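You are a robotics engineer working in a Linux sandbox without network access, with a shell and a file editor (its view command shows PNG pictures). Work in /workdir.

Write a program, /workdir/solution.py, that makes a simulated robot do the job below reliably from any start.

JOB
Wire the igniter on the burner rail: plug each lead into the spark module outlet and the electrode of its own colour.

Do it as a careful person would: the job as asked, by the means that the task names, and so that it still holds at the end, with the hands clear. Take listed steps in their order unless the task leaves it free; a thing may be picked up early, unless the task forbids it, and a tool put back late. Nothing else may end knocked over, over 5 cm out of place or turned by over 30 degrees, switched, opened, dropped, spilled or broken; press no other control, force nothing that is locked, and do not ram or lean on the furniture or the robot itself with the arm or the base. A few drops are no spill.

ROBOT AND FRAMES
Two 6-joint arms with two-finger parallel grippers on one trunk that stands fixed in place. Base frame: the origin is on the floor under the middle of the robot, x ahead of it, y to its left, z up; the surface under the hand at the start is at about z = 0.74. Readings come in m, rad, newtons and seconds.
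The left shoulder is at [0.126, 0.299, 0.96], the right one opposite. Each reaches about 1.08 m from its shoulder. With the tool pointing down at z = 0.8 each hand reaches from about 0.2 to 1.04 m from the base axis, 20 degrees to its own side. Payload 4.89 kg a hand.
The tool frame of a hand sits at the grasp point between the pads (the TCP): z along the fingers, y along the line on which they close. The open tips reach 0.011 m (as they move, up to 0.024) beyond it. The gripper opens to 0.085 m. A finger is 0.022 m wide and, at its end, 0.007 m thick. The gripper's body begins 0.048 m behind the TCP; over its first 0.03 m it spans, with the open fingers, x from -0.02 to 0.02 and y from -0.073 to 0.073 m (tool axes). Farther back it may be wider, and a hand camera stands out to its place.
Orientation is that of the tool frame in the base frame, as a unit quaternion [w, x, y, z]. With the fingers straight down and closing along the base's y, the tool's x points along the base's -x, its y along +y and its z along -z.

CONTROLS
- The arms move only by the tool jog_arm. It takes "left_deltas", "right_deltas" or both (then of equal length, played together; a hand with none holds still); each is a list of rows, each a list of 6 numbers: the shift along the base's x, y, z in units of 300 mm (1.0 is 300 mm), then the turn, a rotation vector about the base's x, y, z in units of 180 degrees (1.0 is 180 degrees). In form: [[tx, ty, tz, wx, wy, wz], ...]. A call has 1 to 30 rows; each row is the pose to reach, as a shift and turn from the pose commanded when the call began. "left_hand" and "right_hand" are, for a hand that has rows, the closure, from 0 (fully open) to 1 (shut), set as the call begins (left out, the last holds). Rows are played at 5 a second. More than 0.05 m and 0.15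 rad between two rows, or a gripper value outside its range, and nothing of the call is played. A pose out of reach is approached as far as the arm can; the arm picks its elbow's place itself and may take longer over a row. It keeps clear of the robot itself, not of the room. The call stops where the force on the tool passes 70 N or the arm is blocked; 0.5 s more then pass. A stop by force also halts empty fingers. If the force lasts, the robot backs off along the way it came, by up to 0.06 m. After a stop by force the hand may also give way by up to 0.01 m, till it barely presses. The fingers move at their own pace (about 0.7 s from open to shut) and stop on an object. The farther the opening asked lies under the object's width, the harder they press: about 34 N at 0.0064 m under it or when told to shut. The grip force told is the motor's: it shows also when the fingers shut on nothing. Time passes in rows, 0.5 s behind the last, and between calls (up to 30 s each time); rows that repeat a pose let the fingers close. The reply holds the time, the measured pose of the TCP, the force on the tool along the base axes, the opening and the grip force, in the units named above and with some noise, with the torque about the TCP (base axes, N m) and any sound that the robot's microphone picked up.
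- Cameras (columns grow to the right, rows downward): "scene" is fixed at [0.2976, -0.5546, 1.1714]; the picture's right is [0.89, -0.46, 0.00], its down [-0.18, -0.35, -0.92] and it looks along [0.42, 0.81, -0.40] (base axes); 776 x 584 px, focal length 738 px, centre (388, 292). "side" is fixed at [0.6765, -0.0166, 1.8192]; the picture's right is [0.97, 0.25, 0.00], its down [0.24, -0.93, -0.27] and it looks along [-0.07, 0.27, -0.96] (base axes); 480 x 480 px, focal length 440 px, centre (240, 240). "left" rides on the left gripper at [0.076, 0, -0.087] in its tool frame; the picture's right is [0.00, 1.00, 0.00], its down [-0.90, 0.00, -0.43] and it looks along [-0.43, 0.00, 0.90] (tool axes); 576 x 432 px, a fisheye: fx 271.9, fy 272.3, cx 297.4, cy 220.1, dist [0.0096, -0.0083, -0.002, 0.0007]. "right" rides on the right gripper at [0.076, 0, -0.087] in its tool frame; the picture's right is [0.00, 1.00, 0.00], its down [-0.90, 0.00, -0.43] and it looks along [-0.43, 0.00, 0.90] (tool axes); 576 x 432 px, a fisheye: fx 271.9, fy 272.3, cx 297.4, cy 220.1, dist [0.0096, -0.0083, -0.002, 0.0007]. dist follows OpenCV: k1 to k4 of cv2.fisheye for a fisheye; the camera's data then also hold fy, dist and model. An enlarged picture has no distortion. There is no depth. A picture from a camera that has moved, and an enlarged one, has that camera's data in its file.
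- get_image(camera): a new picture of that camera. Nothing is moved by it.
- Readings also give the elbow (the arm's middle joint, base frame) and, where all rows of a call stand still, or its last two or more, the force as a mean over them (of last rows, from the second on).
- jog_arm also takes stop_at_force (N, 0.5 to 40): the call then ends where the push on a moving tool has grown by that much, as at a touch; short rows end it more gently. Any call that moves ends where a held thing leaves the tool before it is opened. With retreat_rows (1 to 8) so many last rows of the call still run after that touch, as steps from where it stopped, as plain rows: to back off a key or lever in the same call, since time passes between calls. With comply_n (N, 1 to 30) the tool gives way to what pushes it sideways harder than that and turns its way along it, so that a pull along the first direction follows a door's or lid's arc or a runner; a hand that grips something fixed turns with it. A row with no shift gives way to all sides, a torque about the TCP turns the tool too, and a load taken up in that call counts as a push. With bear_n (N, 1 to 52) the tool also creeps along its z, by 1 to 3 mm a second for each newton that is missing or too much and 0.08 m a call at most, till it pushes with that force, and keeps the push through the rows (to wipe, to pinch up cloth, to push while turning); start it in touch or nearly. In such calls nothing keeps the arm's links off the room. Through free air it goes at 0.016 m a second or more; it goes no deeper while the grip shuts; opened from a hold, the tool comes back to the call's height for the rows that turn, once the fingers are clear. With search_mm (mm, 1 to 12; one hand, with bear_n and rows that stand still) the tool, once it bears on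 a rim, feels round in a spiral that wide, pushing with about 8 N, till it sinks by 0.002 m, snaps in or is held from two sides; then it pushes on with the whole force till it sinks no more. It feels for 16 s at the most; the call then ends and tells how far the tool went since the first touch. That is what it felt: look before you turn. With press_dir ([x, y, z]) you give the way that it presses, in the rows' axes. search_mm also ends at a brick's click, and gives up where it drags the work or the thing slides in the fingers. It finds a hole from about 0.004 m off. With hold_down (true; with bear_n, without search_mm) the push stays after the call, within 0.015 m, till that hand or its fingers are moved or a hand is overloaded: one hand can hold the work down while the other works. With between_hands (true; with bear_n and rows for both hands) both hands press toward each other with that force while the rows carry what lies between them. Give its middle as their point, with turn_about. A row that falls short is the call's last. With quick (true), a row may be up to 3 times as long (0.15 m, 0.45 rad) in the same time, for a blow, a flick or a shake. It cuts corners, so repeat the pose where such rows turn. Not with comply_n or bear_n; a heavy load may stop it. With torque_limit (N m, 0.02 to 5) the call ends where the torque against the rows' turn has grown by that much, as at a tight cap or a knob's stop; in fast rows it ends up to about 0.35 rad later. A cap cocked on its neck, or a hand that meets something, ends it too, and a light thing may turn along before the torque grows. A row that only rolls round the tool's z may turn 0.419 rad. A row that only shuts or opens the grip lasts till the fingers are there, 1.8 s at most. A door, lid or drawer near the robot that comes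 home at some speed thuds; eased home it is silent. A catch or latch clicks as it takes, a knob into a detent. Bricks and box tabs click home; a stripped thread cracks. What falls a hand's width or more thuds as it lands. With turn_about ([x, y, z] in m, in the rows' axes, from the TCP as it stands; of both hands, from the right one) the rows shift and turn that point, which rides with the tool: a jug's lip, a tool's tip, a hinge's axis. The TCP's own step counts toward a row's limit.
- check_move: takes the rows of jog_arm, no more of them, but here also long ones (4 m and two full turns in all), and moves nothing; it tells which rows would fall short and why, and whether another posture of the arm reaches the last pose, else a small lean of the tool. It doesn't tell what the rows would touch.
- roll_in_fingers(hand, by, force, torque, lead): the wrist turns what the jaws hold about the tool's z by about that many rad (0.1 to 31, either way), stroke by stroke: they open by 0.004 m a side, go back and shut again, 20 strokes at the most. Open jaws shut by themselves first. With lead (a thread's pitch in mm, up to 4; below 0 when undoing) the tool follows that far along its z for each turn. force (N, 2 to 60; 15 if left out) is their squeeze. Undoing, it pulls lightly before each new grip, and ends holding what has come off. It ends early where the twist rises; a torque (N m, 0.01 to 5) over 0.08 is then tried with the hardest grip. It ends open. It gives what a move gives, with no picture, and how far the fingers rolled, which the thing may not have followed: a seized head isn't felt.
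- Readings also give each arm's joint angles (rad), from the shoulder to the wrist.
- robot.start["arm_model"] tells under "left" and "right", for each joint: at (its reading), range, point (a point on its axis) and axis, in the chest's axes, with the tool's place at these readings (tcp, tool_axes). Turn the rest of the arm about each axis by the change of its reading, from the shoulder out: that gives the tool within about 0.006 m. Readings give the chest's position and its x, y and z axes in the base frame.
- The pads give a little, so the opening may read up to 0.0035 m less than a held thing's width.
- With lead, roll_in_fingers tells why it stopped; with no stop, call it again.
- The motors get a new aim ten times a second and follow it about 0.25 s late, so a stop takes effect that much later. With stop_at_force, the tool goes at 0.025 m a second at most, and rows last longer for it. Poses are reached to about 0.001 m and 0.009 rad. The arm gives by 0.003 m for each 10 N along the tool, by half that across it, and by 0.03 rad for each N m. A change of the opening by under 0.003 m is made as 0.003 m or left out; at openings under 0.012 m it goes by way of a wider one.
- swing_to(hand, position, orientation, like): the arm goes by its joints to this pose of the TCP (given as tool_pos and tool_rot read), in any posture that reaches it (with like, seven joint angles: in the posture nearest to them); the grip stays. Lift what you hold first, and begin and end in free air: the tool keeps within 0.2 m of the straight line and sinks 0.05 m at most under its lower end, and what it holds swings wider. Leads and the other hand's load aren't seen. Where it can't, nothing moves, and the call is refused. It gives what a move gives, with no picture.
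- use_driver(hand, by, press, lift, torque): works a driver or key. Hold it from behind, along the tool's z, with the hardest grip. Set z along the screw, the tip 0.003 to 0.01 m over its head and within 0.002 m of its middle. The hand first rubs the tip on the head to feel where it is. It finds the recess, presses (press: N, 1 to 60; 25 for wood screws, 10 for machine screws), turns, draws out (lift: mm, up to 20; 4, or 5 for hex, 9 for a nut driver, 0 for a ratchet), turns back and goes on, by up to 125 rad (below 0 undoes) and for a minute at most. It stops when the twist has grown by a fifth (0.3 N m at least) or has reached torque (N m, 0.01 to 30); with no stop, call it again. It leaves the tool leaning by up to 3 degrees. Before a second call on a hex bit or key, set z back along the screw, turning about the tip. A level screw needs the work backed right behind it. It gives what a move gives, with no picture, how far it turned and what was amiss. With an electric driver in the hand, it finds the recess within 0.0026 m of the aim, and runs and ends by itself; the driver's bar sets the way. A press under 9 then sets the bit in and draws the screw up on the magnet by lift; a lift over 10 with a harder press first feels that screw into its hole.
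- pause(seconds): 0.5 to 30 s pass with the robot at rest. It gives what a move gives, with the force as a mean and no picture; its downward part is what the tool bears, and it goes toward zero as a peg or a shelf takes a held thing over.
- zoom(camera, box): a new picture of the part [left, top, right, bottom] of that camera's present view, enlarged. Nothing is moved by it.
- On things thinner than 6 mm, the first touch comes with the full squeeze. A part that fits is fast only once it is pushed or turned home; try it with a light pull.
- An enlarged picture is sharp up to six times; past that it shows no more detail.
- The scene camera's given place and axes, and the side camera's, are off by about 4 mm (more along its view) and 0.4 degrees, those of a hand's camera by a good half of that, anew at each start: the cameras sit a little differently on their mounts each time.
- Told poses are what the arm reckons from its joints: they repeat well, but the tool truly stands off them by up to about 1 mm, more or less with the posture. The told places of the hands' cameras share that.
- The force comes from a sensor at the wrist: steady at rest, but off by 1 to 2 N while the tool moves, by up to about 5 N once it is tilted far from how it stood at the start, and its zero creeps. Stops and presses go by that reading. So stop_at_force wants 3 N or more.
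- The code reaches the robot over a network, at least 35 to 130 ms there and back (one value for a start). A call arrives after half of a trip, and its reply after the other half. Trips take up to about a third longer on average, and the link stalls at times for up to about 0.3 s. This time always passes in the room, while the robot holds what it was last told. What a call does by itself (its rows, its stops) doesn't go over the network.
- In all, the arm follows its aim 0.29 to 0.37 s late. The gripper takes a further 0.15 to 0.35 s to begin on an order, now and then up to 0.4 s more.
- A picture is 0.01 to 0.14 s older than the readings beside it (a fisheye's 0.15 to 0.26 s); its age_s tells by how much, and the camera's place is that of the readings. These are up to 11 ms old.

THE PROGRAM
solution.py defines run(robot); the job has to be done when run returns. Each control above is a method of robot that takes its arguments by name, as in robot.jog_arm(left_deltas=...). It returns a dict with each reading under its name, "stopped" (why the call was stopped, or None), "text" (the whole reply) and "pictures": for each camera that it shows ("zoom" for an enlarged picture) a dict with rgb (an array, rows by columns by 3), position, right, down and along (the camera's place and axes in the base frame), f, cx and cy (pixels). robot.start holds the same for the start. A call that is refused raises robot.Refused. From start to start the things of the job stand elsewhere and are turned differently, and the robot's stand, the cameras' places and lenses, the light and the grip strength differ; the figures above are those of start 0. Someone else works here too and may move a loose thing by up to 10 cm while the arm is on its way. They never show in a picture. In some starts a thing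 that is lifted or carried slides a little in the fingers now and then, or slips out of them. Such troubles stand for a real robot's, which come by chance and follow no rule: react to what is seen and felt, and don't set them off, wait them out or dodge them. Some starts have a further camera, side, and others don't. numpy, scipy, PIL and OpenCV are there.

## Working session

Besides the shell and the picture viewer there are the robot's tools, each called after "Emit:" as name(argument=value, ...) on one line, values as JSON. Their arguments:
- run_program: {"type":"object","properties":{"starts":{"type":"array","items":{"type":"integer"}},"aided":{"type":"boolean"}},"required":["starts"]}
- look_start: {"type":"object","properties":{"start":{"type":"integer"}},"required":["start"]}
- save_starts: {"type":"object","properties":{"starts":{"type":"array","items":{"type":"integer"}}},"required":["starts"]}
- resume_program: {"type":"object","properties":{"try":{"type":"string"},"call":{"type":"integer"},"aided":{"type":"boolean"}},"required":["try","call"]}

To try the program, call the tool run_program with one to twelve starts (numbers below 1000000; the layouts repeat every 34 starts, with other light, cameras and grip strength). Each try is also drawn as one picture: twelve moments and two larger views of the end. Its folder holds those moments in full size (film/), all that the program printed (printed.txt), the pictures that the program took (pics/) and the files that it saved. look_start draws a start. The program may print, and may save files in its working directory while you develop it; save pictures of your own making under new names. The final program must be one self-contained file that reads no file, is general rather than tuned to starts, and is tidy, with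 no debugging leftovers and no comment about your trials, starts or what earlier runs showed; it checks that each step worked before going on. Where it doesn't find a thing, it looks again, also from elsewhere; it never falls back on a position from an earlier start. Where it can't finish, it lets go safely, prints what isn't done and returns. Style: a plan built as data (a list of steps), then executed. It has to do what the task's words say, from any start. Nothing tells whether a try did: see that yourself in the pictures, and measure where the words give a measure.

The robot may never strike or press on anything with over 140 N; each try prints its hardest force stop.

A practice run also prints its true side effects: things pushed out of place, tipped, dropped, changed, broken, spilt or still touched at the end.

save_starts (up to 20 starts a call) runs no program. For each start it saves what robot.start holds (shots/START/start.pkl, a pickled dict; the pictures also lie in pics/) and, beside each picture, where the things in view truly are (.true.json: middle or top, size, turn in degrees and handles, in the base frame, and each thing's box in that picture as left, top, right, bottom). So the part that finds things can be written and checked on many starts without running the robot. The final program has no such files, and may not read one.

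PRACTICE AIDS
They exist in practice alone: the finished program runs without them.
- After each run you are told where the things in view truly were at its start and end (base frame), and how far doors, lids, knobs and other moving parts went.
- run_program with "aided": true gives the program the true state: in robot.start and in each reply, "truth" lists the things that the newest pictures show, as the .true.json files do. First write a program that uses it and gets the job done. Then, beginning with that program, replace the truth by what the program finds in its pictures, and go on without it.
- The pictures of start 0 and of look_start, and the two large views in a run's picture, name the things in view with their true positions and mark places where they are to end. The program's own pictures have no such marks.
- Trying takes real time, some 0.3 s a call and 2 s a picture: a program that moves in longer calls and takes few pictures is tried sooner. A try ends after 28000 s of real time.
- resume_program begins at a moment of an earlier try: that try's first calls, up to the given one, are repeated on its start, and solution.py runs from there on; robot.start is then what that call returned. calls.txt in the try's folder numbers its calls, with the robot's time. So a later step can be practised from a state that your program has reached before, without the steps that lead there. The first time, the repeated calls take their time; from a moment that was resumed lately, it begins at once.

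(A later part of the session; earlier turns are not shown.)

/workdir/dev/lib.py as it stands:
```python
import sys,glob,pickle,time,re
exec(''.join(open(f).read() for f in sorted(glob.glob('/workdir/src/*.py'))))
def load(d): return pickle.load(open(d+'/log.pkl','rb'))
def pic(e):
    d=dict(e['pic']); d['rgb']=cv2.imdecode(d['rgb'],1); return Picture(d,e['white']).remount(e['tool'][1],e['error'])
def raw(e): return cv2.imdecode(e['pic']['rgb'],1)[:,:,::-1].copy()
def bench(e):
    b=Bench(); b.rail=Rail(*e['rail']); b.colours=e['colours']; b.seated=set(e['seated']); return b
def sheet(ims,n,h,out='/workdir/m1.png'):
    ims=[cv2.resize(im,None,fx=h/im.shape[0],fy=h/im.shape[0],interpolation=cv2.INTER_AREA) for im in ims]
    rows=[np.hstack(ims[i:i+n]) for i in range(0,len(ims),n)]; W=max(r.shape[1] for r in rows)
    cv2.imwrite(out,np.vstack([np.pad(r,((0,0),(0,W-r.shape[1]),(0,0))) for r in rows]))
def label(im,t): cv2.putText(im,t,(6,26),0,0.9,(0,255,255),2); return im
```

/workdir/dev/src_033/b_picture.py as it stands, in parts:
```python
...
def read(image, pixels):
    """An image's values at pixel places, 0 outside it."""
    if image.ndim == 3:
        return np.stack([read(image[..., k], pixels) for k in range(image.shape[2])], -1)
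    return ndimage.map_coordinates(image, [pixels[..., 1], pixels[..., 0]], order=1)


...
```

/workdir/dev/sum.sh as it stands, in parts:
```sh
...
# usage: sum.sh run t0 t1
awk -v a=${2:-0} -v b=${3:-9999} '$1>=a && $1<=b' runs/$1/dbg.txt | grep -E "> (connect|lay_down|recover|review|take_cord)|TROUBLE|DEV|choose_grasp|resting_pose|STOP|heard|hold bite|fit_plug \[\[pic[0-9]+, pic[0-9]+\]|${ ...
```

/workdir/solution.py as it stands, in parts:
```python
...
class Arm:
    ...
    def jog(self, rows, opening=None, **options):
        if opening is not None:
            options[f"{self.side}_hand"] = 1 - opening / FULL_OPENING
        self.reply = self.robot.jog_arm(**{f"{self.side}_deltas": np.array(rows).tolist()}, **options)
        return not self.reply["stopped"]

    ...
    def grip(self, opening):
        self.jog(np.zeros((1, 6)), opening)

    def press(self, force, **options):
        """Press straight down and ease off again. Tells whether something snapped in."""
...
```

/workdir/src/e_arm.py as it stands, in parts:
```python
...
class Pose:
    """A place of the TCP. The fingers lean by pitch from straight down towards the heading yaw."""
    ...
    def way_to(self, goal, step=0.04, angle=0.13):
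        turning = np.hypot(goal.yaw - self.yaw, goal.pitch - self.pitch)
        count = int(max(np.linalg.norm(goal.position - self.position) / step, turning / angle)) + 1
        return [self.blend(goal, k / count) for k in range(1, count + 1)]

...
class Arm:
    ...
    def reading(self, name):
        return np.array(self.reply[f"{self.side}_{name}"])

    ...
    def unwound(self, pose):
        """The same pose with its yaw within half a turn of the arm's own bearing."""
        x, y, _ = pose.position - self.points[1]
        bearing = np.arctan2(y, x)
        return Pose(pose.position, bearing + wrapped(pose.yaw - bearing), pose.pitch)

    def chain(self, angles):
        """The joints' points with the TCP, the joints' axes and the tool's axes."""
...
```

Emit:
run_program(starts=[364,368,369,372,373,357,367,370,374,351,342,371], aided=true)

```text
start 364: the program ran to its end; ended at 603 s after 268 calls; force stops 0; side effects: none; picture: runs/042_start364/film.png
truly, at the start (base frame, m): yellow igniter lead middle [0.827, 0.675, 0.746]; yellow plug middle [0.72, 0.699, 0.75], turned -90.0 degrees; yellow plug middle [0.72, 0.651, 0.75], turned -90.0 degrees; blue igniter lead middle [0.827, 0.559, 0.746]; blue plug middle [0.72, 0.583, 0.75], turned -90.0 degrees; blue plug middle [0.72, 0.535, 0.75], turned -90.0 degrees; red igniter lead middle [0.783, 0.019, 0.746]; red plug middle [0.682, 0.061, 0.75], turned -100.0 degrees; red plug middle [0.674, 0.014, 0.75], turned -100.0 degrees; green igniter lead middle [0.763, -0.095, 0.746]; green plug middle [0.662, -0.053, 0.75], turned -100.0 degrees; green plug middle [0.654, -0.101, 0.75], turned -100.0 degrees; second lead tray middle [0.741, -0.033, 0.747], turned -100.0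 degrees; first lead tray middle [0.794, 0.617, 0.747], turned -90.0 degrees; burner rail middle [0.728, 0.294, 0.766], turned -97.0 degrees
truly, at the end (base frame, m): yellow igniter lead middle [0.747, 0.258, 0.815]; yellow plug middle [0.74, 0.331, 0.803], turned -139.0 degrees; yellow plug middle [0.657, 0.252, 0.803], turned -103.0 degrees; blue igniter lead middle [0.731, 0.218, 0.809]; blue plug middle [0.72, 0.18, 0.803], turned -109.0 degrees; blue plug middle [0.661, 0.286, 0.803], turned -99.0 degrees; red igniter lead middle [0.75, 0.332, 0.836]; red plug middle [0.666, 0.319, 0.803], turned -94.0 degrees; red plug middle [0.749, 0.407, 0.803], turned -89.0 degrees; green igniter lead middle [0.754, 0.322, 0.871]; green plug middle [0.67, 0.353, 0.803], turned -98.0 degrees; green plug middle [0.73, 0.256, 0.803], turned -100.0 degrees; burner rail middle [0.728, 0.294, 0.766], turned -97.0 degrees
All four leads are plugged in at both ends.

start 368: the program ran to its end; ended at 608 s after 267 calls; force stops 0; side effects: none; picture: runs/042_start368/film.png
truly, at the start (base frame, m): yellow igniter lead middle [0.712, 0.748, 0.746]; yellow plug middle [0.603, 0.745, 0.75], turned -75.0 degrees; yellow plug middle [0.615, 0.698, 0.75], turned -75.0 degrees; blue igniter lead middle [0.741, 0.636, 0.746]; blue plug middle [0.632, 0.632, 0.75], turned -75.0 degrees; blue plug middle [0.644, 0.586, 0.75], turned -75.0 degrees; red igniter lead middle [0.806, 0.058, 0.746]; red plug middle [0.698, 0.042, 0.75], turned -69.0 degrees; red plug middle [0.715, -0.003, 0.75], turned -69.0 degrees; green igniter lead middle [0.847, -0.051, 0.746]; green plug middle [0.739, -0.066, 0.75], turned -69.0 degrees; green plug middle [0.756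, -0.111, 0.75], turned -69.0 degrees; burner rail middle [0.692, 0.351, 0.766], turned -86.0 degrees; second lead tray middle [0.796, -0.008, 0.747], turned -69.0 degrees; first lead tray middle [0.695, 0.684, 0.747], turned -75.0 degrees
truly, at the end (base frame, m): yellow igniter lead middle [0.721, 0.324, 0.814]; yellow plug middle [0.696, 0.39, 0.803], turned -127.0 degrees; yellow plug middle [0.631, 0.295, 0.803], turned -85.0 degrees; blue igniter lead middle [0.703, 0.287, 0.805]; blue plug middle [0.708, 0.238, 0.803], turned -144.0 degrees; blue plug middle [0.629, 0.329, 0.803], turned -87.0 degrees; red igniter lead middle [0.705, 0.394, 0.826]; red plug middle [0.626, 0.363, 0.803], turned -84.0 degrees; red plug middle [0.691, 0.465, 0.803], turned -63.0 degrees; green igniter lead middle [0.713, 0.383, 0.867]; green plug middle [0.623, 0.397, 0.803], turned -86.0 degrees; green plug middle [0.702, 0.314, 0.803], turned -94.0 degrees; burner rail middle [0.692, 0.351, 0.766], turned -86.0 degrees
All four leads are plugged in at both ends.

start 369: the program ran to its end; ended at 703 s after 297 calls; force stops 0; side effects: none; picture: runs/042_start369/film.png
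truly, at the start (base frame, m): yellow igniter lead middle [0.833, 0.684, 0.746]; yellow plug middle [0.724, 0.687, 0.75], turned -79.0 degrees; yellow plug middle [0.733, 0.64, 0.75], turned -79.0 degrees; blue igniter lead middle [0.855, 0.57, 0.746]; blue plug middle [0.746, 0.573, 0.75], turned -79.0 degrees; blue plug middle [0.755, 0.526, 0.75], turned -79.0 degrees; red igniter lead middle [0.719, -0.006, 0.746]; red plug middle [0.614, 0.022, 0.75], turned -92.0 degrees; red plug middle [0.612, -0.026, 0.75], turned -92.0 degrees; green igniter lead middle [0.714, -0.122, 0.746]; green plug middle [0.609, -0.094, 0.75], turned -92.0 degrees; green plug middle [0.607, -0.142, 0.75], turned -92.0 degrees; second lead tray middle [0.684, -0.063, 0.747], turned -92.0 degrees; burner rail middle [0.74, 0.298, 0.766], turned -95.0 degrees; first lead tray middle [0.812, 0.621, 0.747], turned -79.0 degrees
truly, at the end (base frame, m): yellow igniter lead middle [0.755, 0.261, 0.814]; yellow plug middle [0.75, 0.335, 0.803], turned -102.0 degrees; yellow plug middle [0.67, 0.253, 0.803], turned -99.0 degrees; blue igniter lead middle [0.744, 0.221, 0.808]; blue plug middle [0.736, 0.184, 0.803], turned -100.0 degrees; blue plug middle [0.673, 0.287, 0.803], turned -98.0 degrees; red igniter lead middle [0.758, 0.347, 0.826]; red plug middle [0.676, 0.321, 0.803], turned -94.0 degrees; red plug middle [0.757, 0.411, 0.803], turned -56.0 degrees; green igniter lead middle [0.767, 0.324, 0.864]; green plug middle [0.679, 0.355, 0.803], turned -98.0 degrees; green plug middle [0.743, 0.26, 0.803], turned -95.0 degrees; burner rail middle [0.74, 0.298, 0.766], turned -95.0 degrees
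All four leads are plugged in at both ends.

start 372: the program ran to its end; ended at 652 s after 285 calls; force stops 0; side effects: none; picture: runs/042_start372/film.png
truly, at the start (base frame, m): yellow igniter lead middle [0.753, 0.776, 0.746]; yellow plug middle [0.655, 0.825, 0.75], turned -104.0 degrees; yellow plug middle [0.644, 0.779, 0.75], turned -104.0 degrees; blue igniter lead middle [0.724, 0.664, 0.746]; blue plug middle [0.627, 0.713, 0.75], turned -104.0 degrees; blue plug middle [0.616, 0.666, 0.75], turned -104.0 degrees; red igniter lead middle [0.808, 0.128, 0.746]; red plug middle [0.706, 0.167, 0.75], turned -99.0 degrees; red plug middle [0.699, 0.12, 0.75], turned -99.0 degrees; green igniter lead middle [0.79, 0.013, 0.746]; green plug middle [0.688, 0.053, 0.75], turned -99.0 degrees; green plug middle [0.681, 0.005, 0.75], turned -99.0 degrees; first lead tray middle [0.707, 0.728, 0.747], turned -104.0 degrees; burner rail middle [0.714, 0.4, 0.766], turned -92.0 degrees; second lead tray middle [0.767, 0.075, 0.747], turned -99.0 degrees
truly, at the end (base frame, m): yellow igniter lead middle [0.736, 0.362, 0.829]; yellow plug middle [0.722, 0.438, 0.803], turned -137.0 degrees; yellow plug middle [0.647, 0.352, 0.803], turned -95.0 degrees; blue igniter lead middle [0.725, 0.328, 0.808]; blue plug middle [0.717, 0.286, 0.803], turned -83.0 degrees; blue plug middle [0.648, 0.386, 0.803], turned -87.0 degrees; red igniter lead middle [0.732, 0.467, 0.815]; red plug middle [0.65, 0.42, 0.803], turned -91.0 degrees; red plug middle [0.725, 0.514, 0.803], turned -146.0 degrees; green igniter lead middle [0.738, 0.429, 0.867]; green plug middle [0.651, 0.454, 0.803], turned -99.0 degrees; green plug middle [0.72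, 0.362, 0.803], turned -121.0 degrees; burner rail middle [0.714, 0.4, 0.766], turned -92.0 degrees
All four leads are plugged in at both ends.

start 373: the program ran to its end; ended at 811 s after 331 calls; force stops 0; side effects: none; picture: runs/042_start373/film.png
truly, at the start (base frame, m): yellow igniter lead middle [0.736, 0.795, 0.746]; yellow plug middle [0.628, 0.782, 0.75], turned -70.0 degrees; yellow plug middle [0.644, 0.737, 0.75], turned -70.0 degrees; blue igniter lead middle [0.774, 0.686, 0.746]; blue plug middle [0.666, 0.673, 0.75], turned -70.0 degrees; blue plug middle [0.682, 0.627, 0.75], turned -70.0 degrees; red igniter lead middle [0.707, 0.118, 0.746]; red plug middle [0.597, 0.116, 0.75], turned -76.0 degrees; red plug middle [0.609, 0.07, 0.75], turned -76.0 degrees; green igniter lead middle [0.734, 0.006, 0.746]; green plug middle [0.625, 0.003, 0.75], turned -76.0 degrees; green plug middle [0.637, -0.043, 0.75], turned -76.0 degrees; burner rail middle [0.693, 0.383, 0.766], turned -88.0 degrees; second lead tray middle [0.689, 0.054, 0.747], turned -76.0 degrees; first lead tray middle [0.725, 0.729, 0.747], turned -70.0 degrees
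truly, at the end (base frame, m): yellow igniter lead middle [0.716, 0.35, 0.81]; yellow plug middle [0.699, 0.421, 0.803], turned -103.0 degrees; yellow plug middle [0.63, 0.33, 0.803], turned -98.0 degrees; blue igniter lead middle [0.707, 0.306, 0.807]; blue plug middle [0.704, 0.269, 0.803], turned -95.0 degrees; blue plug middle [0.629, 0.365, 0.803], turned -83.0 degrees; red igniter lead middle [0.708, 0.423, 0.831]; red plug middle [0.628, 0.399, 0.803], turned -89.0 degrees; red plug middle [0.697, 0.497, 0.803], turned -99.0 degrees; green igniter lead middle [0.704, 0.432, 0.834]; green plug middle [0.627, 0.432, 0.803], turned -98.0 degrees; green plug middle [0.702, 0.345, 0.803], turned -140.0 degrees; burner rail middle [0.693, 0.383, 0.766], turned -88.0 degrees
All four leads are plugged in at both ends.

start 357: the program ran to its end; ended at 662 s after 286 calls; force stops 0; side effects: none; picture: runs/042_start357/film.png
truly, at the start (base frame, m): yellow igniter lead middle [0.76, 0.682, 0.746]; yellow plug middle [0.652, 0.694, 0.75], turned -84.0 degrees; yellow plug middle [0.657, 0.646, 0.75], turned -84.0 degrees; blue igniter lead middle [0.773, 0.567, 0.746]; blue plug middle [0.665, 0.579, 0.75], turned -84.0 degrees; blue plug middle [0.67, 0.531, 0.75], turned -84.0 degrees; red igniter lead middle [0.73, 0.011, 0.746]; red plug middle [0.621, 0.01, 0.75], turned -77.0 degrees; red plug middle [0.632, -0.036, 0.75], turned -77.0 degrees; green igniter lead middle [0.756, -0.102, 0.746]; green plug middle [0.647, -0.103, 0.75], turned -77.0 degrees; green plug middle [0.658, -0.149, 0.75], turned -77.0 degrees; second lead tray middle [0.711, -0.053, 0.747], turned -77.0 degrees; burner rail middle [0.742, 0.3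, 0.766], turned -89.0 degrees
truly, at the end (base frame, m): yellow igniter lead middle [0.768, 0.259, 0.839]; yellow plug middle [0.749, 0.338, 0.803], turned -127.0 degrees; yellow plug middle [0.677, 0.248, 0.803], turned -90.0 degrees; blue igniter lead middle [0.76, 0.241, 0.817]; blue plug middle [0.75, 0.186, 0.803], turned -137.0 degrees; blue plug middle [0.677, 0.282, 0.803], turned -87.0 degrees; red igniter lead middle [0.753, 0.335, 0.858]; red plug middle [0.677, 0.316, 0.803], turned -87.0 degrees; red plug middle [0.748, 0.414, 0.803], turned -106.0 degrees; green igniter lead middle [0.769, 0.316, 0.855]; green plug middle [0.676, 0.35, 0.803], turned -80.0 degrees; green plug middle [0.75, 0.262, 0.803], turned -97.0 degrees; burner rail middle [0.742, 0.3, 0.766], turned -89.0 degrees
All four leads are plugged in at both ends.

start 367: the program ran to its end; ended at 622 s after 277 calls; force stops 0; side effects: none; picture: runs/042_start367/film.png
truly, at the start (base frame, m): yellow igniter lead middle [0.744, 0.795, 0.746]; yellow plug middle [0.638, 0.821, 0.75], turned -92.0 degrees; yellow plug middle [0.636, 0.774, 0.75], turned -92.0 degrees; blue igniter lead middle [0.74, 0.679, 0.746]; blue plug middle [0.635, 0.706, 0.75], turned -92.0 degrees; blue plug middle [0.633, 0.658, 0.75], turned -92.0 degrees; red igniter lead middle [0.821, 0.12, 0.746]; red plug middle [0.712, 0.107, 0.75], turned -71.0 degrees; red plug middle [0.728, 0.062, 0.75], turned -71.0 degrees; green igniter lead middle [0.859, 0.01, 0.746]; green plug middle [0.751, -0.003, 0.75], turned -71.0 degrees; green plug middle [0.767, -0.048, 0.75], turned -71.0 degrees
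truly, at the end (base frame, m): yellow igniter lead middle [0.734, 0.375, 0.82]; yellow plug middle [0.715, 0.443, 0.803], turned -122.0 degrees; yellow plug middle [0.64, 0.356, 0.803], turned -97.0 degrees; blue igniter lead middle [0.713, 0.331, 0.808]; blue plug middle [0.711, 0.291, 0.803], turned -137.0 degrees; blue plug middle [0.641, 0.39, 0.803], turned -92.0 degrees; red igniter lead middle [0.726, 0.446, 0.835]; red plug middle [0.642, 0.424, 0.803], turned -89.0 degrees; red plug middle [0.717, 0.519, 0.803], turned -115.0 degrees; green igniter lead middle [0.733, 0.435, 0.861]; green plug middle [0.643, 0.458, 0.805], turned -92.0 degrees; green plug middle [0.713, 0.367, 0.803], turned -108.0 degrees; burner rail middle [0.707, 0.405, 0.766], turned -92.0 degrees
blue electrode: stopped in row 1 (left hand): the force on the tool changed by as much as was asked; the commanded pose now lies on the row's line, as far along as the tool got
All four leads are plugged in at both ends.

start 370: the program ran to its end; ended at 643 s after 282 calls; force stops 0; side effects: none; picture: runs/042_start370/film.png
truly, at the start (base frame, m): yellow igniter lead middle [0.795, 0.734, 0.746]; yellow plug middle [0.701, 0.789, 0.75], turned -108.0 degrees; yellow plug middle [0.687, 0.744, 0.75], turned -108.0 degrees; blue igniter lead middle [0.759, 0.624, 0.746]; blue plug middle [0.666, 0.679, 0.75], turned -108.0 degrees; blue plug middle [0.651, 0.633, 0.75], turned -108.0 degrees; red igniter lead middle [0.783, 0.046, 0.746]; red plug middle [0.684, 0.092, 0.75], turned -102.0 degrees; red plug middle [0.674, 0.045, 0.75], turned -102.0 degrees; green igniter lead middle [0.757, -0.067, 0.746]; green plug middle [0.659, -0.021, 0.75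], turned -102.0 degrees; green plug middle [0.648, -0.068, 0.75], turned -102.0 degrees; second lead tray middle [0.738, -0.004, 0.747], turned -102.0 degrees; burner rail middle [0.714, 0.338, 0.766], turned -84.0 degrees
truly, at the end (base frame, m): yellow igniter lead middle [0.742, 0.311, 0.816]; yellow plug middle [0.717, 0.377, 0.803], turned -96.0 degrees; yellow plug middle [0.654, 0.281, 0.803], turned -85.0 degrees; blue igniter lead middle [0.736, 0.27, 0.808]; blue plug middle [0.733, 0.226, 0.803], turned -91.0 degrees; blue plug middle [0.651, 0.315, 0.803], turned -84.0 degrees; red igniter lead middle [0.727, 0.383, 0.837]; red plug middle [0.648, 0.349, 0.803], turned -81.0 degrees; red plug middle [0.709, 0.452, 0.803], turned -25.0 degrees; green igniter lead middle [0.735, 0.374, 0.859]; green plug middle [0.644, 0.382, 0.803], turned -85.0 degrees; green plug middle [0.725, 0.301, 0.803], turned -67.0 degrees; burner rail middle [0.714, 0.338, 0.766], turned -84.0 degrees
All four leads are plugged in at both ends.

start 374: the program ran to its end; ended at 594 s after 267 calls; force stops 0; side effects: none; picture: runs/042_start374/film.png
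truly, at the start (base frame, m): yellow igniter lead middle [0.817, 0.678, 0.746]; yellow plug middle [0.716, 0.719, 0.75], turned -100.0 degrees; yellow plug middle [0.708, 0.672, 0.75], turned -100.0 degrees; blue igniter lead middle [0.798, 0.564, 0.746]; blue plug middle [0.697, 0.605, 0.75], turned -100.0 degrees; blue plug middle [0.689, 0.558, 0.75], turned -100.0 degrees; red igniter lead middle [0.701, 0.002, 0.746]; red plug middle [0.594, 0.026, 0.75], turned -90.0 degrees; red plug middle [0.594, -0.022, 0.75], turned -90.0 degrees; green igniter lead middle [0.701, -0.114, 0.746]; green plug middle [0.594, -0.09, 0.75], turned -90.0 degrees; green plug middle [0.594, -0.138, 0.75], turned -90.0 degrees; second lead tray middle [0.668, -0.056, 0.747], turned -90.0 degrees; first lead tray middle [0.775, 0.626, 0.747], turned -100.0 degrees; burner rail middle [0.726, 0.288, 0.766], turned -80.0 degrees
truly, at the end (base frame, m): yellow igniter lead middle [0.753, 0.254, 0.814]; yellow plug middle [0.726, 0.327, 0.803], turned -134.0 degrees; yellow plug middle [0.671, 0.226, 0.803], turned -82.0 degrees; blue igniter lead middle [0.719, 0.179, 0.805]; blue plug middle [0.753, 0.177, 0.803], turned -118.0 degrees; blue plug middle [0.664, 0.26, 0.803], turned -81.0 degrees; red igniter lead middle [0.735, 0.332, 0.847]; red plug middle [0.659, 0.293, 0.803], turned -82.0 degrees; red plug middle [0.712, 0.402, 0.803], turned -51.0 degrees; green igniter lead middle [0.746, 0.324, 0.854]; green plug middle [0.652, 0.327, 0.803], turned -81.0 degrees; green plug middle [0.74, 0.252, 0.803], turned -57.0 degrees; burner rail middle [0.726, 0.288, 0.766], turned -80.0 degrees
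All four leads are plugged in at both ends.

start 351: the program ran to its end; ended at 647 s after 285 calls; force stops 0; side effects: none; picture: runs/042_start351/film.png
truly, at the start (base frame, m): yellow igniter lead middle [0.742, 0.81, 0.746]; yellow plug middle [0.633, 0.808, 0.75], turned -77.0 degrees; yellow plug middle [0.644, 0.762, 0.75], turned -77.0 degrees; blue igniter lead middle [0.768, 0.697, 0.746]; blue plug middle [0.659, 0.695, 0.75], turned -77.0 degrees; blue plug middle [0.67, 0.649, 0.75], turned -77.0 degrees; red igniter lead middle [0.771, 0.129, 0.746]; red plug middle [0.662, 0.128, 0.75], turned -77.0 degrees; red plug middle [0.673, 0.081, 0.75], turned -77.0 degrees; green igniter lead middle [0.797, 0.015, 0.746]; green plug middle [0.688, 0.015, 0.75], turned -77.0 degrees; green plug middle [0.699, -0.032, 0.75], turned -77.0 degrees; second lead tray middle [0.753, 0.065, 0.747], turned -77.0 degrees; burner rail middle [0.683, 0.396, 0.766], turned -95.0 degrees
truly, at the end (base frame, m): yellow igniter lead middle [0.706, 0.362, 0.821]; yellow plug middle [0.693, 0.434, 0.803], turned -136.0 degrees; yellow plug middle [0.613, 0.351, 0.803], turned -97.0 degrees; blue igniter lead middle [0.682, 0.336, 0.806]; blue plug middle [0.679, 0.282, 0.803], turned -144.0 degrees; blue plug middle [0.616, 0.385, 0.803], turned -97.0 degrees; red igniter lead middle [0.704, 0.436, 0.834]; red plug middle [0.619, 0.419, 0.803], turned -97.0 degrees; red plug middle [0.7, 0.509, 0.803], turned -89.0 degrees; green igniter lead middle [0.712, 0.423, 0.858]; green plug middle [0.622, 0.453, 0.803], turned -99.0 degrees; green plug middle [0.686, 0.358, 0.803], turned -87.0 degrees; burner rail middle [0.683, 0.396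, 0.766], turned -95.0 degrees
All four leads are plugged in at both ends.

start 342: the program ran to its end; ended at 757 s after 320 calls; force stops 0; side effects: none; picture: runs/042_start342/film.png
truly, at the start (base frame, m): yellow igniter lead middle [0.8, 0.795, 0.746]; yellow plug middle [0.692, 0.777, 0.75], turned -68.0 degrees; yellow plug middle [0.71, 0.732, 0.75], turned -68.0 degrees; blue igniter lead middle [0.843, 0.687, 0.746]; blue plug middle [0.736, 0.669, 0.75], turned -68.0 degrees; blue plug middle [0.754, 0.625, 0.75], turned -68.0 degrees; red igniter lead middle [0.771, 0.104, 0.746]; red plug middle [0.663, 0.115, 0.75], turned -84.0 degrees; red plug middle [0.668, 0.068, 0.75], turned -84.0 degrees; green igniter lead middle [0.784, -0.012, 0.746]; green plug middle [0.676, 0.0, 0.75], turned -84.0 degrees; green plug middle [0.681, -0.048, 0.75], turned -84.0 degrees; second lead tray middle [0.745, 0.042, 0.747], turned -84.0 degrees; burner rail middle [0.687, 0.377, 0.766], turned -91.0 degrees
truly, at the end (base frame, m): yellow igniter lead middle [0.718, 0.347, 0.826]; yellow plug middle [0.695, 0.415, 0.803], turned -134.0 degrees; yellow plug middle [0.621, 0.327, 0.803], turned -94.0 degrees; blue igniter lead middle [0.698, 0.333, 0.813]; blue plug middle [0.692, 0.263, 0.803], turned -115.0 degrees; blue plug middle [0.622, 0.362, 0.803], turned -87.0 degrees; red igniter lead middle [0.705, 0.424, 0.837]; red plug middle [0.622, 0.396, 0.803], turned -90.0 degrees; red plug middle [0.696, 0.491, 0.803], turned -85.0 degrees; green igniter lead middle [0.711, 0.406, 0.867]; green plug middle [0.623, 0.429, 0.803], turned -94.0 degrees; green plug middle [0.694, 0.339, 0.803], turned -97.0 degrees;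 burner rail middle [0.687, 0.377, 0.766], turned -91.0 degrees
All four leads are plugged in at both ends.

start 371: the program ran to its end; ended at 585 s after 266 calls; force stops 0; side effects: none; picture: runs/042_start371/film.png
truly, at the start (base frame, m): yellow igniter lead middle [0.718, 0.703, 0.746]; yellow plug middle [0.61, 0.717, 0.75], turned -85.0 degrees; yellow plug middle [0.614, 0.669, 0.75], turned -85.0 degrees; blue igniter lead middle [0.728, 0.587, 0.746]; blue plug middle [0.62, 0.601, 0.75], turned -85.0 degrees; blue plug middle [0.625, 0.554, 0.75], turned -85.0 degrees; red igniter lead middle [0.76, -0.008, 0.746]; red plug middle [0.66, 0.036, 0.75], turned -101.0 degrees; red plug middle [0.651, -0.011, 0.75], turned -101.0 degrees; green igniter lead middle [0.737, -0.121, 0.746]; green plug middle [0.638, -0.077, 0.75], turned -101.0 degrees; green plug middle [0.628, -0.125, 0.75], turned -101.0 degrees; second lead tray middle [0.717, -0.058, 0.747], turned -101.0 degrees; first lead tray middle [0.691, 0.642, 0.747], turned -85.0 degrees; burner rail middle [0.682, 0.288, 0.766], turned -87.0 degrees
truly, at the end (base frame, m): yellow igniter lead middle [0.709, 0.259, 0.816]; yellow plug middle [0.687, 0.327, 0.803], turned -112.0 degrees; yellow plug middle [0.62, 0.233, 0.803], turned -96.0 degrees; blue igniter lead middle [0.693, 0.21, 0.808]; blue plug middle [0.696, 0.175, 0.803], turned -109.0 degrees; blue plug middle [0.618, 0.268, 0.803], turned -95.0 degrees; red igniter lead middle [0.698, 0.33, 0.837]; red plug middle [0.616, 0.301, 0.803], turned -92.0 degrees; red plug middle [0.682, 0.403, 0.803], turned -60.0 degrees; green igniter lead middle [0.705, 0.323, 0.861]; green plug middle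 [0.614, 0.335, 0.803], turned -95.0 degrees; green plug middle [0.692, 0.251, 0.803], turned -69.0 degrees; burner rail middle [0.682, 0.288, 0.766], turned -87.0 degrees
All four leads are plugged in at both ends.
```

```bash
cd /workdir && python dev/brief.py 042 | sed 's/ ok nosnap//g' | cut -c1-200; awk '/> connect \[green, outlet/{f=1} /> connect \[green, electrode/{f=0} f' runs/042_start367/dbg.txt | awk '/> check_hold/{f=1} f' | cut -c1-230; python - <<'EOF'
import pickle
L=pickle.load(open('/workdir/runs/042_start367/log.pkl','rb'))
for i,e in enumerate(L):
    if e['t']>480: print(i,round(e['t']),e['tag'],[(t['centre'],t['tilt']) for t in e['truth'] if t['name']=='green plug' and abs(t['centre'][1]-0.458)<0.01])
EOF
```

```text
042_start342 | bo@37 | be@96 CORD110 LAY142 | yo@241 | ye@313 CORD327 LAY360 | ro@453 | re@516 | go@585 | ge@656 nosnap p34 REV END  757.0 
042_start351 | bo@36 | be@93 | yo@162 | ye@230 | ro@294 | re@357 | go@425 | ge@495 LAY522 REV END  646.6 
042_start357 | bo@36 | be@94 | yo@164 | ye@233 | ro@298 | re@362 LAY386 | go@491 | ge@563 REV END  662.3 
042_start364 | bo@36 | be@93 | yo@162 | ye@232 | ro@296 | re@364 | go@434 | ge@506 REV END  602.6 
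042_start367 | bo@37 nosnap | be@101 nosnap nosnap [179 stopped in row 1 (left hand): the forc] | yo@179 | ye@251 | ro@315 | re@381 | go@449 | ge@522 REV END  621.6 
042_start368 | bo@33 | be@92 | yo@163 | ye@232 | ro@296 | re@366 | go@437 | ge@504 REV END  607.6 
042_start369 | bo@37 | be@95 | yo@167 | ye@236 CORD250 LAY285 | ro@399 | re@464 | go@533 | ge@605 REV END  703.2 
042_start370 | bo@33 | be@91 LAY115 | yo@208 | ye@279 | ro@343 | re@409 | go@479 | ge@547 REV END  642.9 
042_start371 | bo@35 | be@90 | yo@156 | ye@224 | ro@287 | re@354 | go@422 | ge@488 REV END  584.9 
042_start372 | bo@36 | be@94 LAY119 | yo@213 | ye@283 | ro@347 | re@415 | go@484 | ge@554 REV END  651.6 
042_start373 | bo@33 | be@91 | yo@160 | ye@229 CORD242 LAY276 | ro@387 | re@452 LAY476 | go@570 | ge@640 LAY668 REV END  811.0 
042_start374 | bo@36 | be@94 | yo@164 | ye@234 | ro@298 | re@361 | go@428 | ge@499 REV END  594.3 
 499.3 > check_hold [green] call 224
 499.3    fit_plug [[pic49], green] -> [Plug(c=[0.6453, 0.459, 0.8793] yaw=67 rise=89.5), [1.0]] ERR [1.3, 1.0, 1.3] rise_true 89
 499.3    hold bite 6.0 -> 5.2 lean 20 -> 20 along 0.9
 500.6     jog#226 [0.6236, 0.4591, 0.8906] F [0.6, 0.6, -4.5] gap 0.0127 31.7 {'stop_at_force': 8} 
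 503.6     jog#227 [0.6234, 0.4588, 0.8332] F [0.3, 0.3, -4.1] gap 0.0127 31.5 {'stop_at_force': 5} 
 510.6     jog#228 [0.6217, 0.4582, 0.8088] F [0.3, 0.6, -2.4] gap 0.0127 31.9 {'bear_n': 25} sank: [-0.0014, -0.0006, -0.017] | heard: snap | STOP row 11 (left hand): it sank and bears again, or is held from two sides
 510.6 > push_home [] call 228
 512.0     jog#229 [0.6216, 0.4578, 0.8087] F [-0.2, 0.2, -1.2] gap 0.0216 0.1 {} 
 513.7     jog#230 [0.6217, 0.4585, 0.8088] F [0.5, 0.4, -0.4] gap 0.0132 31.9 {} 
 516.7     jog#231 [0.6212, 0.4581, 0.8083] F [-1.6, 2.9, 29.5] gap 0.0127 31.9 {'bear_n': 25} 
 517.8     jog#232 [0.6216, 0.4582, 0.8102] F [0.0, 0.5, -12.5] gap 0.0127 31.5 {} 
 517.8 > let_go [0.022, [-0.0871, 0.0013, 0.0526]] call 232
 520.0     jog#233 [0.6216, 0.4582, 0.8104] F [0.4, 1.0, -4.3] gap 0.0216 0.0 {} 
 522.3     jog#234 [0.5901, 0.4593, 0.8328] F [0.6, 1.1, -4.1] gap 0.0216 0.1 {'stop_at_force': 6} left hand out of reach, approached as far as the arm can: row 2 (row 2: joint 4 at its end (1 is at the shoulder); short by 0.03 m 
 522.3    plug_in  -> True 
48 499 aim [green, outlet] [([0.644, 0.458, 0.878], 1)]
49 499 check_hold green [([0.644, 0.458, 0.878], 1)]
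50 534 overview  [([0.643, 0.458, 0.805], 0)]
51 534 overview  [([0.643, 0.458, 0.805], 0)]
52 539 measure green [([0.643, 0.458, 0.805], 0)]
53 546 measure green [([0.643, 0.458, 0.805], 0)]
54 567 aim [green, electrode] [([0.643, 0.458, 0.805], 0)]
55 567 check_hold green [([0.643, 0.458, 0.805], 0)]
56 598 overview  [([0.643, 0.458, 0.805], 0)]
57 602 rail_views  [([0.643, 0.458, 0.805], 0)]
58 609 rail_views  [([0.643, 0.458, 0.805], 0)]
59 615 rail_views  [([0.643, 0.458, 0.805], 0)]
```

```bash
cd /workdir && cat > dev/t_press.py <<'EOF'
import glob,re,sys,numpy as np
R=[]
for d in sorted(sum([glob.glob('runs/%s_start*/dbg.txt'%r) for r in sys.argv[1:]],[])):
    T=open(d).read().split('\n')
    for i,l in enumerate(T):
        if '> push_home' in l:
            J=[]
            for k in T[i-2:i+16]:
                m=re.search(r'jog#\d+ (\[.*?\]) F (\[.*?\]) gap (\S+)',k)
                if m: J.append((eval(m[1])[2],eval(m[2])[2],k))
                m=re.search(r'> let_go \[0.022, (\[.*?\])',k)
                if m: v=eval(m[1]); pitch=np.degrees(np.arccos((v[2]-0.03)/0.09)); n=len(J)
            z0=J[n-3][0]
            R.append((pitch,J[0][1],J[n-4][1],J[n-3][1],J[n-2][1],J[n-1][1],J[n][1],1000*(J[n-2][0]-z0),1000*(J[n-1][0]-z0),1000*(J[n][0]-z0),n))
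R=np.array(R); np.set_printoptions(suppress=True,linewidth=200,precision=1)
print('pitch Ffree Fopen Fshut Fpress Fease Fletgo | dz press, ease, letgo, n')
for a,b in ((0,42),(42,47),(47,52),(52,58),(58,64),(64,90)):
    s=R[(R[:,0]>=a)&(R[:,0]<b)]
    if len(s): print(len(s),np.median(s,0),' ease-letgo min/max',(s[:,5]-s[:,6]).min().round(1),(s[:,5]-s[:,6]).max().round(1),'press',s[:,4].min(),s[:,4].max(),'dz max',s[:,8].max().round(1))
EOF
python dev/t_press.py 033 041 042; awk '/> connect \[blue, outlet/{f=1} /> connect \[yellow, outlet/{f=0} f' runs/042_start367/dbg.txt | grep -E "bear_n|push_home|let_go|STOP|reach" | cut -c1-200; grep -c "out of reach" runs/042*/dbg.txt | tr '\n' ' ' | sed 's/runs.042_start//g; s/.dbg.txt//g'
```

```text
pitch Ffree Fopen Fshut Fpress Fease Fletgo | dz press, ease, letgo, n
37 [45.8  0.5  1.8  1.8 24.8  3.9  0.9 -0.6 -0.2 -0.7  6. ]  ease-letgo min/max -0.9 6.6 press 23.6 26.6 dz max 0.1
108 [49.5  0.7  0.9  0.9 24.8  2.5  0.5 -0.6 -0.2 -0.3  6. ]  ease-letgo min/max -4.1 6.5 press 23.3 27.0 dz max 0.3
34 [54.5  0.7  0.8  1.1 24.5  2.5  0.9 -0.6 -0.1 -0.4  6. ]  ease-letgo min/max -2.2 4.6 press 22.9 26.5 dz max 0.0
19 [59.8  1.4  1.7  1.9 24.8  1.6  1.4 -0.7 -0.1  0.   6. ]  ease-letgo min/max -6.3 2.7 press 23.7 26.4 dz max 0.3
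26 [69.8  1.3  1.6  1.9 24.9 -0.2  1.6 -0.6 -0.1  0.1  6. ]  ease-letgo min/max -8.2 1.4 press 0.9 29.5 dz max 1.4
  80.0     jog#38 [0.6218, 0.3904, 0.8195] F [1.3, 0.3, -1.5] gap 0.0127 32.0 {'bear_n': 25} sank: [-0.0008, 0.0, -0.011] | heard: snap | STOP row 11 (left hand): it sank and bears again, or is held f
  80.0 > push_home [] call 38
  85.8     jog#41 [0.6212, 0.3904, 0.8173] F [-0.5, 1.2, 23.6] gap 0.0127 32.2 {'bear_n': 25} 
  92.8     jog#45 [0.6214, 0.3904, 0.8161] F [-0.3, 1.6, 24.1] gap 0.0127 31.6 {'bear_n': 25} 
  93.9 > let_go [0.022, [-0.069, 0.002, 0.0878]] call 46
 155.6     jog#72 [0.6911, 0.2917, 0.8189] F [1.1, 0.3, -1.9] gap 0.0127 31.6 {'bear_n': 25} sank: [-0.0005, -0.0001, -0.0111] | heard: snap | STOP row 11 (left hand): it sank and bears again, or is h
 155.6 > push_home [] call 72
 161.3     jog#75 [0.6911, 0.2915, 0.817] F [-1.6, 0.8, 24.2] gap 0.0127 31.7 {'bear_n': 25} 
 168.1     jog#79 [0.691, 0.2914, 0.8148] F [-1.0, 1.1, 24.1] gap 0.022 31.2 {'bear_n': 25} 
 175.1     jog#83 [0.6905, 0.2915, 0.8071] F [-2.3, 0.5, 25.4] gap 0.022 30.8 {'bear_n': 25} 
 176.3 > let_go [0.022, [-0.0641, 0.0019, 0.0932]] call 84
 179.4     jog#86 [0.6891, 0.2916, 0.8094] F [-0.2, -0.8, -2.9] gap 0.022 0.7 {'stop_at_force': 6} STOP row 1 (left hand): force
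 179.4   ! let_go TROUBLE stopped in row 1 (left hand): the force on the tool changed by as much as was asked; the commanded pose now lies on the row's line, as far along as the tool got
342:0 351:0 357:0 364:0 367:1 368:3 369:0 370:0 371:1 372:0 373:0 374:0 
```

```bash
cd /workdir && awk '$1>=76 && $1<=96 || $1>=147 && $1<=180' runs/042_start367/dbg.txt | grep -E "jog#|hold bite" | cut -c1-125; grep -h "out of reach" runs/042_start368/dbg.txt runs/042_start371/dbg.txt | cut -c1-220
```

```text
  80.0     jog#38 [0.6218, 0.3904, 0.8195] F [1.3, 0.3, -1.5] gap 0.0127 32.0 {'bear_n': 25} sank: [-0.0008, 0.0, -0.011] | h
  81.3     jog#39 [0.6218, 0.3905, 0.8195] F [0.3, 0.6, -3.7] gap 0.0224 0.0 {} 
  82.8     jog#40 [0.6218, 0.3905, 0.8196] F [0.3, 0.3, -3.5] gap 0.0127 31.7 {} 
  85.8     jog#41 [0.6212, 0.3904, 0.8173] F [-0.5, 1.2, 23.6] gap 0.0127 32.2 {'bear_n': 25} 
  86.9     jog#42 [0.6219, 0.3905, 0.8177] F [1.4, 1.0, -2.6] gap 0.0127 31.4 {} 
  88.3     jog#43 [0.6219, 0.3905, 0.8177] F [0.2, 0.8, -4.0] gap 0.0224 0.1 {} 
  89.8     jog#44 [0.6219, 0.3905, 0.8178] F [0.1, 0.7, -3.7] gap 0.0127 31.4 {} 
  92.8     jog#45 [0.6214, 0.3904, 0.8161] F [-0.3, 1.6, 24.1] gap 0.0127 31.6 {'bear_n': 25} 
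  93.9     jog#46 [0.6217, 0.3904, 0.8165] F [0.9, 1.3, -2.5] gap 0.0127 31.8 {} 
  95.5     jog#47 [0.6216, 0.3904, 0.8163] F [0.2, 0.7, -3.9] gap 0.0216 0.1 {} 
 147.1     jog#67 [0.6926, 0.292, 0.8969] F [0.3, 0.8, -3.2] gap 0.0127 31.8 {'stop_at_force': 8} 
 147.1    hold bite 5.0 -> 4.6 lean 50 -> 48 along 1.4
 148.4     jog#70 [0.6921, 0.2921, 0.8969] F [0.4, 0.6, -3.4] gap 0.0127 32.0 {'stop_at_force': 8} 
 151.4     jog#71 [0.6923, 0.2923, 0.839] F [0.5, 0.7, -3.6] gap 0.0127 31.4 {'stop_at_force': 5} 
 155.6     jog#72 [0.6911, 0.2917, 0.8189] F [1.1, 0.3, -1.9] gap 0.0127 31.6 {'bear_n': 25} sank: [-0.0005, -0.0001, -0.0111
 157.0     jog#73 [0.6913, 0.2917, 0.819] F [0.7, 0.2, -3.3] gap 0.0216 0.2 {} 
 158.3     jog#74 [0.6913, 0.2917, 0.8191] F [0.3, 0.4, -3.4] gap 0.0127 31.9 {} 
 161.3     jog#75 [0.6911, 0.2915, 0.817] F [-1.6, 0.8, 24.2] gap 0.0127 31.7 {'bear_n': 25} 
 162.4     jog#76 [0.6917, 0.2915, 0.8175] F [1.2, 0.3, -1.1] gap 0.0127 31.1 {} 
 163.8     jog#77 [0.6917, 0.2915, 0.8164] F [0.6, 0.2, -3.7] gap 0.0216 0.2 {} 
 165.1     jog#78 [0.6917, 0.2915, 0.8165] F [0.2, 0.4, -3.4] gap 0.0204 31.2 {} 
 168.1     jog#79 [0.691, 0.2914, 0.8148] F [-1.0, 1.1, 24.1] gap 0.022 31.2 {'bear_n': 25} 
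 169.2     jog#80 [0.6915, 0.2914, 0.815] F [0.9, 0.0, -1.0] gap 0.022 31.3 {} 
 170.8     jog#81 [0.6912, 0.2917, 0.8143] F [0.2, 0.8, -3.9] gap 0.022 1.0 {} 
 172.2     jog#82 [0.6911, 0.2917, 0.8143] F [0.5, 0.0, -3.7] gap 0.022 31.0 {} 
 175.1     jog#83 [0.6905, 0.2915, 0.8071] F [-2.3, 0.5, 25.4] gap 0.022 30.8 {'bear_n': 25} 
 176.3     jog#84 [0.6908, 0.2915, 0.8067] F [1.9, 0.0, -2.6] gap 0.022 31.5 {} 
 178.3     jog#85 [0.6908, 0.2915, 0.8066] F [0.9, 0.7, -3.2] gap 0.022 1.1 {} 
 179.4     jog#86 [0.6891, 0.2916, 0.8094] F [-0.2, -0.8, -2.9] gap 0.022 0.7 {'stop_at_force': 6} STOP row 1 (left hand): fo
 496.8     jog#217 [0.6016, 0.3957, 0.812] F [0.5, -2.5, 1.9] gap 0.0127 26.3 {'bear_n': 25} left hand out of reach, approached as far as the arm can: row 11 (row 11: joint 4 at its end (1 is at the shoulder); short by 0
 500.6     jog#220 [0.6016, 0.3957, 0.812] F [0.6, -3.2, 0.9] gap 0.0127 26.4 {'bear_n': 25} left hand out of reach, approached as far as the arm can: row 1 (row 1: joint 4 at its end (1 is at the shoulder); short by 0.0
 504.3     jog#223 [0.6016, 0.3957, 0.812] F [0.3, -3.1, 0.8] gap 0.0216 0.0 {'stop_at_force': 6} left hand out of reach, approached as far as the arm can: row 1 (row 1: joint 4 at its end (1 is at the shoulder); short b
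 488.6     jog#223 [0.5465, 0.3304, 0.8481] F [-2.5, 1.2, -2.6] gap 0.0215 0.1 {'stop_at_force': 6} left hand out of reach, approached as far as the arm can: row 2 (row 2: joint 4 at its end (1 is at the shoulder); short
```

```bash
cd /workdir && awk '$1>=455 && $1<=505' runs/042_start368/dbg.txt | grep -E "choose_grasp|hold bite|jog#2(1[4-9]|2)|let_go" | sed -E 's/choose_grasp .* -> //' | cut -c1-270; cat > dev/t_lim.py <<'EOF'
exec(open('/workdir/dev/lib.py').read())
class R: pass
r=R(); r.start=pickle.load(open('shots/28/start.pkl','rb')); a=Arm(r,'left'); print(np.round(a.limits,2).tolist())
def ang(goal):
    angles=a.reading("joint angles")[a.turning]; way=a.pose.way_to(a.unwound(goal),0.06,0.25)
    for pose in way+way[-1:]*6:
        points,axes,tool_axes=a.chain(angles)
        miss=np.r_[pose.position-points[-1],0.3*Rotation.from_matrix(pose.axes@tool_axes.T).as_rotvec()]
        slopes=np.c_[np.cross(axes,points[-1]-points[:-1]),0.3*axes].T
        angles=angles+np.clip(np.linalg.solve(slopes.T@slopes+1e-4*np.eye(6),slopes.T@miss),-.4,.4)
    return angles.round(3)
for p,y,t in (([0.6016,0.3957,0.812],4,70),([0.6016,0.3957,0.797],4,70),([0.5901,0.4593,0.8328],-1,75.4),([0.6217,0.4582,0.8088],-1,75.4),([0.5465,0.3304,0.8481],3,60),([0.595,0.33,0.815],3,45),([0.53,0.33,0.905],3,45)):
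    print(p,t,ang(Pose(np.array(p),np.radians(y),np.radians(t))))
EOF
python dev/t_lim.py; grep -h "let_go" runs/042_start371/dbg.txt | tail -2
```

```text
 487.2    hold bite 6.0 -> 5.5 lean 20 -> 20 along 1.6
 488.6     jog#215 [0.6019, 0.3959, 0.8903] F [0.4, -3.0, 0.5] gap 0.0127 27.0 {'stop_at_force': 8} 
 491.6     jog#216 [0.6017, 0.3959, 0.8329] F [1.3, -2.9, 0.8] gap 0.0127 26.8 {'stop_at_force': 5} 
 496.8     jog#217 [0.6016, 0.3957, 0.812] F [0.5, -2.5, 1.9] gap 0.0127 26.3 {'bear_n': 25} left hand out of reach, approached as far as the arm can: row 11 (row 11: joint 4 at its end (1 is at the shoulder); short by 0.0 m and 0.0 rad) | sank: [-0.0004, -0.0002, -0.01
 498.1     jog#218 [0.6016, 0.3957, 0.812] F [0.9, -2.9, 0.7] gap 0.0216 0.0 {} 
 499.7     jog#219 [0.6016, 0.3957, 0.812] F [0.7, -3.3, 0.9] gap 0.0127 27.0 {} 
 500.6     jog#220 [0.6016, 0.3957, 0.812] F [0.6, -3.2, 0.9] gap 0.0127 26.4 {'bear_n': 25} left hand out of reach, approached as far as the arm can: row 1 (row 1: joint 4 at its end (1 is at the shoulder); short by 0.0 m and 0.0 rad)
 501.8     jog#221 [0.6016, 0.3957, 0.812] F [0.4, -2.9, 0.7] gap 0.0127 26.7 {} 
 501.8 > let_go [0.022, [-0.0868, -0.0072, 0.0529]] call 221
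 503.3     jog#222 [0.6016, 0.3957, 0.812] F [0.7, -2.5, 0.7] gap 0.0216 0.1 {} 
 504.3     jog#223 [0.6016, 0.3957, 0.812] F [0.3, -3.1, 0.8] gap 0.0216 0.0 {'stop_at_force': 6} left hand out of reach, approached as far as the arm can: row 1 (row 1: joint 4 at its end (1 is at the shoulder); short by 0.034 m and 0.0 rad)
[[-2.97, 2.97], [-1.66, 1.95], [0.03, 2.86], [-1.15, 4.76], [-2.97, 2.97], [-3.05, 3.05]]
[0.6016, 0.3957, 0.812] 70 [-0.309  1.037  2.398  4.647  1.346 -0.083]
[0.6016, 0.3957, 0.797] 70 [-0.309  1.086  2.376  4.674  1.346 -0.083]
[0.5901, 0.4593, 0.8328] 75.4 [-0.61   1.063  2.429  4.751  0.967 -0.181]
[0.6217, 0.4582, 0.8088] 75.4 [-0.546  1.104  2.314  4.69   1.028 -0.158]
[0.5465, 0.3304, 0.8481] 60 [-0.123  0.768  2.586  4.4    1.509 -0.036]
[0.595, 0.33, 0.815] 45 [-0.098  0.62   2.432  3.837  1.539 -0.032]
[0.53, 0.33, 0.905] 45 [-0.12   0.205  2.604  3.594  1.523 -0.048]
 484.4 > let_go [0.022, [-0.0854, -0.0052, 0.0579]] call 221
 546.3 > let_go [0.022, [-0.0655, -0.0048, 0.0916]] call 251
```

```bash
cd /workdir && cat > dev/exp3.py <<'EOF'
def run(robot):
    arm=Arm(robot,'left'); j=arm.jog
    def say(tag):
        p,A=arm.measured; print(tag,np.round(p,4),'pitch %.2f'%np.degrees(np.arctan2(-A[2,0],-A[2,2])),arm.reading('ft_force'),arm.gap,arm.reading('joint angles')[4],arm.reply.get('clock'),[l[:150] for l in arm.reply['text'].split('\n') if 'reach' in l or 'heard' in l])
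    def g(rows,opening=None,**k):
        ok=j(rows,opening,**k); say('%d %s %s'%(len(rows),opening,k.get('bear_n',''))); return ok
    arm.jog=g; say('start')
    arm.press(25,search_mm=4)
    arm.grip(0.022); arm.grip(0.0)
    before=arm.reading('ft_force')[2]
    arm.jog(np.zeros((11,6)),bear_n=25,press_dir=[0,0,-1])
    for _ in range(4):
        load=arm.reading('ft_force')[2]-before
        arm.jog([[0,0,0.00035*max(load,0)/0.3,0,0,0]])
    arm.grip(0.022); arm.grip(0.0)
    arm.jog(np.zeros((11,6)),bear_n=25,press_dir=[0,0,-1])
    arm.jog(np.zeros((6,6)),bear_n=1,press_dir=[0,0,-1])
    arm.jog(np.zeros((1,6)))
    arm.grip(0.022)
EOF
cat src/*.py dev/exp3.py > solution.py
```

```text
(no output)
```

Emit:
resume_program(try="042_start367", call=37)

```text
start 367: the program ran to its end; ended at 100 s after 14 calls; force stops 0; side effects: none; picture: runs/043_start367/film.png
truly, at the start (base frame, m): yellow igniter lead middle [0.744, 0.795, 0.746]; yellow plug middle [0.638, 0.821, 0.75], turned -92.0 degrees; yellow plug middle [0.636, 0.774, 0.75], turned -92.0 degrees; blue igniter lead middle [0.74, 0.679, 0.746]; blue plug middle [0.635, 0.706, 0.75], turned -92.0 degrees; blue plug middle [0.633, 0.658, 0.75], turned -92.0 degrees; red igniter lead middle [0.821, 0.12, 0.746]; red plug middle [0.712, 0.107, 0.75], turned -71.0 degrees; red plug middle [0.728, 0.062, 0.75], turned -71.0 degrees; green igniter lead middle [0.859, 0.01, 0.746]; green plug middle [0.751, -0.003, 0.75], turned -71.0 degrees; green plug middle [0.767, -0.048, 0.75], turned -71.0 degrees
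truly, at the end (base frame, m): yellow igniter lead middle [0.744, 0.795, 0.746]; yellow plug middle [0.638, 0.822, 0.75], turned -92.0 degrees; yellow plug middle [0.636, 0.774, 0.75], turned -92.0 degrees; blue igniter lead middle [0.684, 0.487, 0.792]; blue plug middle [0.639, 0.642, 0.753], turned -180.0 degrees; blue plug middle [0.641, 0.39, 0.803], turned -90.0 degrees; red igniter lead middle [0.821, 0.12, 0.746]; red plug middle [0.712, 0.107, 0.75], turned -71.0 degrees; red plug middle [0.728, 0.062, 0.75], turned -71.0 degrees; green igniter lead middle [0.859, 0.01, 0.746]; green plug middle [0.751, -0.003, 0.75], turned -71.0 degrees; green plug middle [0.767, -0.048, 0.75], turned -71.0 degrees; burner rail middle [0.707, 0.405, 0.766], turned -92.0 degrees; first lead tray middle [0.709, 0.738, 0.747], turned -92.0 degrees; second lead tray middle [0.809, 0.054, 0.747], turned -71.0 degrees
start [0.6229 0.3902 0.8399] pitch 46.16 [ 0.4  0.6 -3.5] 0.0127 3.737 75.3 []
11 None 25 [0.6218 0.3905 0.8196] pitch 49.69 [ 1.3  0.3 -1.5] 0.0127 3.927 80.0 ['heard: snap']
1 0.022  [0.6218 0.3906 0.8196] pitch 49.69 [ 0.3  0.6 -3.7] 0.0224 3.925 81.3 []
1 0.0  [0.6218 0.3906 0.8197] pitch 49.69 [ 0.3  0.3 -3.5] 0.0127 3.925 82.8 []
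11 None 25 [0.6212 0.3904 0.8171] pitch 51.59 [-0.5  1.2 23.6] 0.0127 3.995 85.8 []
1 None  [0.6216 0.3904 0.8174] pitch 50.41 [0.6 1.1 3.6] 0.0127 3.955 86.7 []
1 None  [0.6217 0.3904 0.8176] pitch 50.05 [ 0.3  0.7 -1.3] 0.0127 3.941 87.7 []
1 None  [0.6218 0.3904 0.8177] pitch 49.80 [ 0.6  0.7 -3.3] 0.0127 3.934 88.6 []
1 None  [0.6218 0.3904 0.8177] pitch 49.80 [ 0.4  0.8 -3.6] 0.0127 3.934 89.6 []
1 0.022  [0.6216 0.3912 0.8178] pitch 49.80 [-0.2  0.5 -3.8] 0.0224 3.934 90.9 []
1 0.0  [0.6216 0.3908 0.818 ] pitch 49.80 [ 0.2  0.7 -3.8] 0.0127 3.934 92.5 []
11 None 25 [0.6211 0.3904 0.8156] pitch 51.85 [-0.1  1.2 25. ] 0.0127 4.007 95.4 []
6 None 1 [0.6216 0.3904 0.8164] pitch 50.21 [0.3 0.8 1.3] 0.0127 3.953 97.4 []
1 None  [0.6216 0.3904 0.8164] pitch 50.21 [0.2 0.8 1.3] 0.0127 3.953 98.3 []
1 0.022  [0.6215 0.3904 0.8164] pitch 50.31 [ 0.1  1.  -3.7] 0.0216 3.955 100.3 []
```

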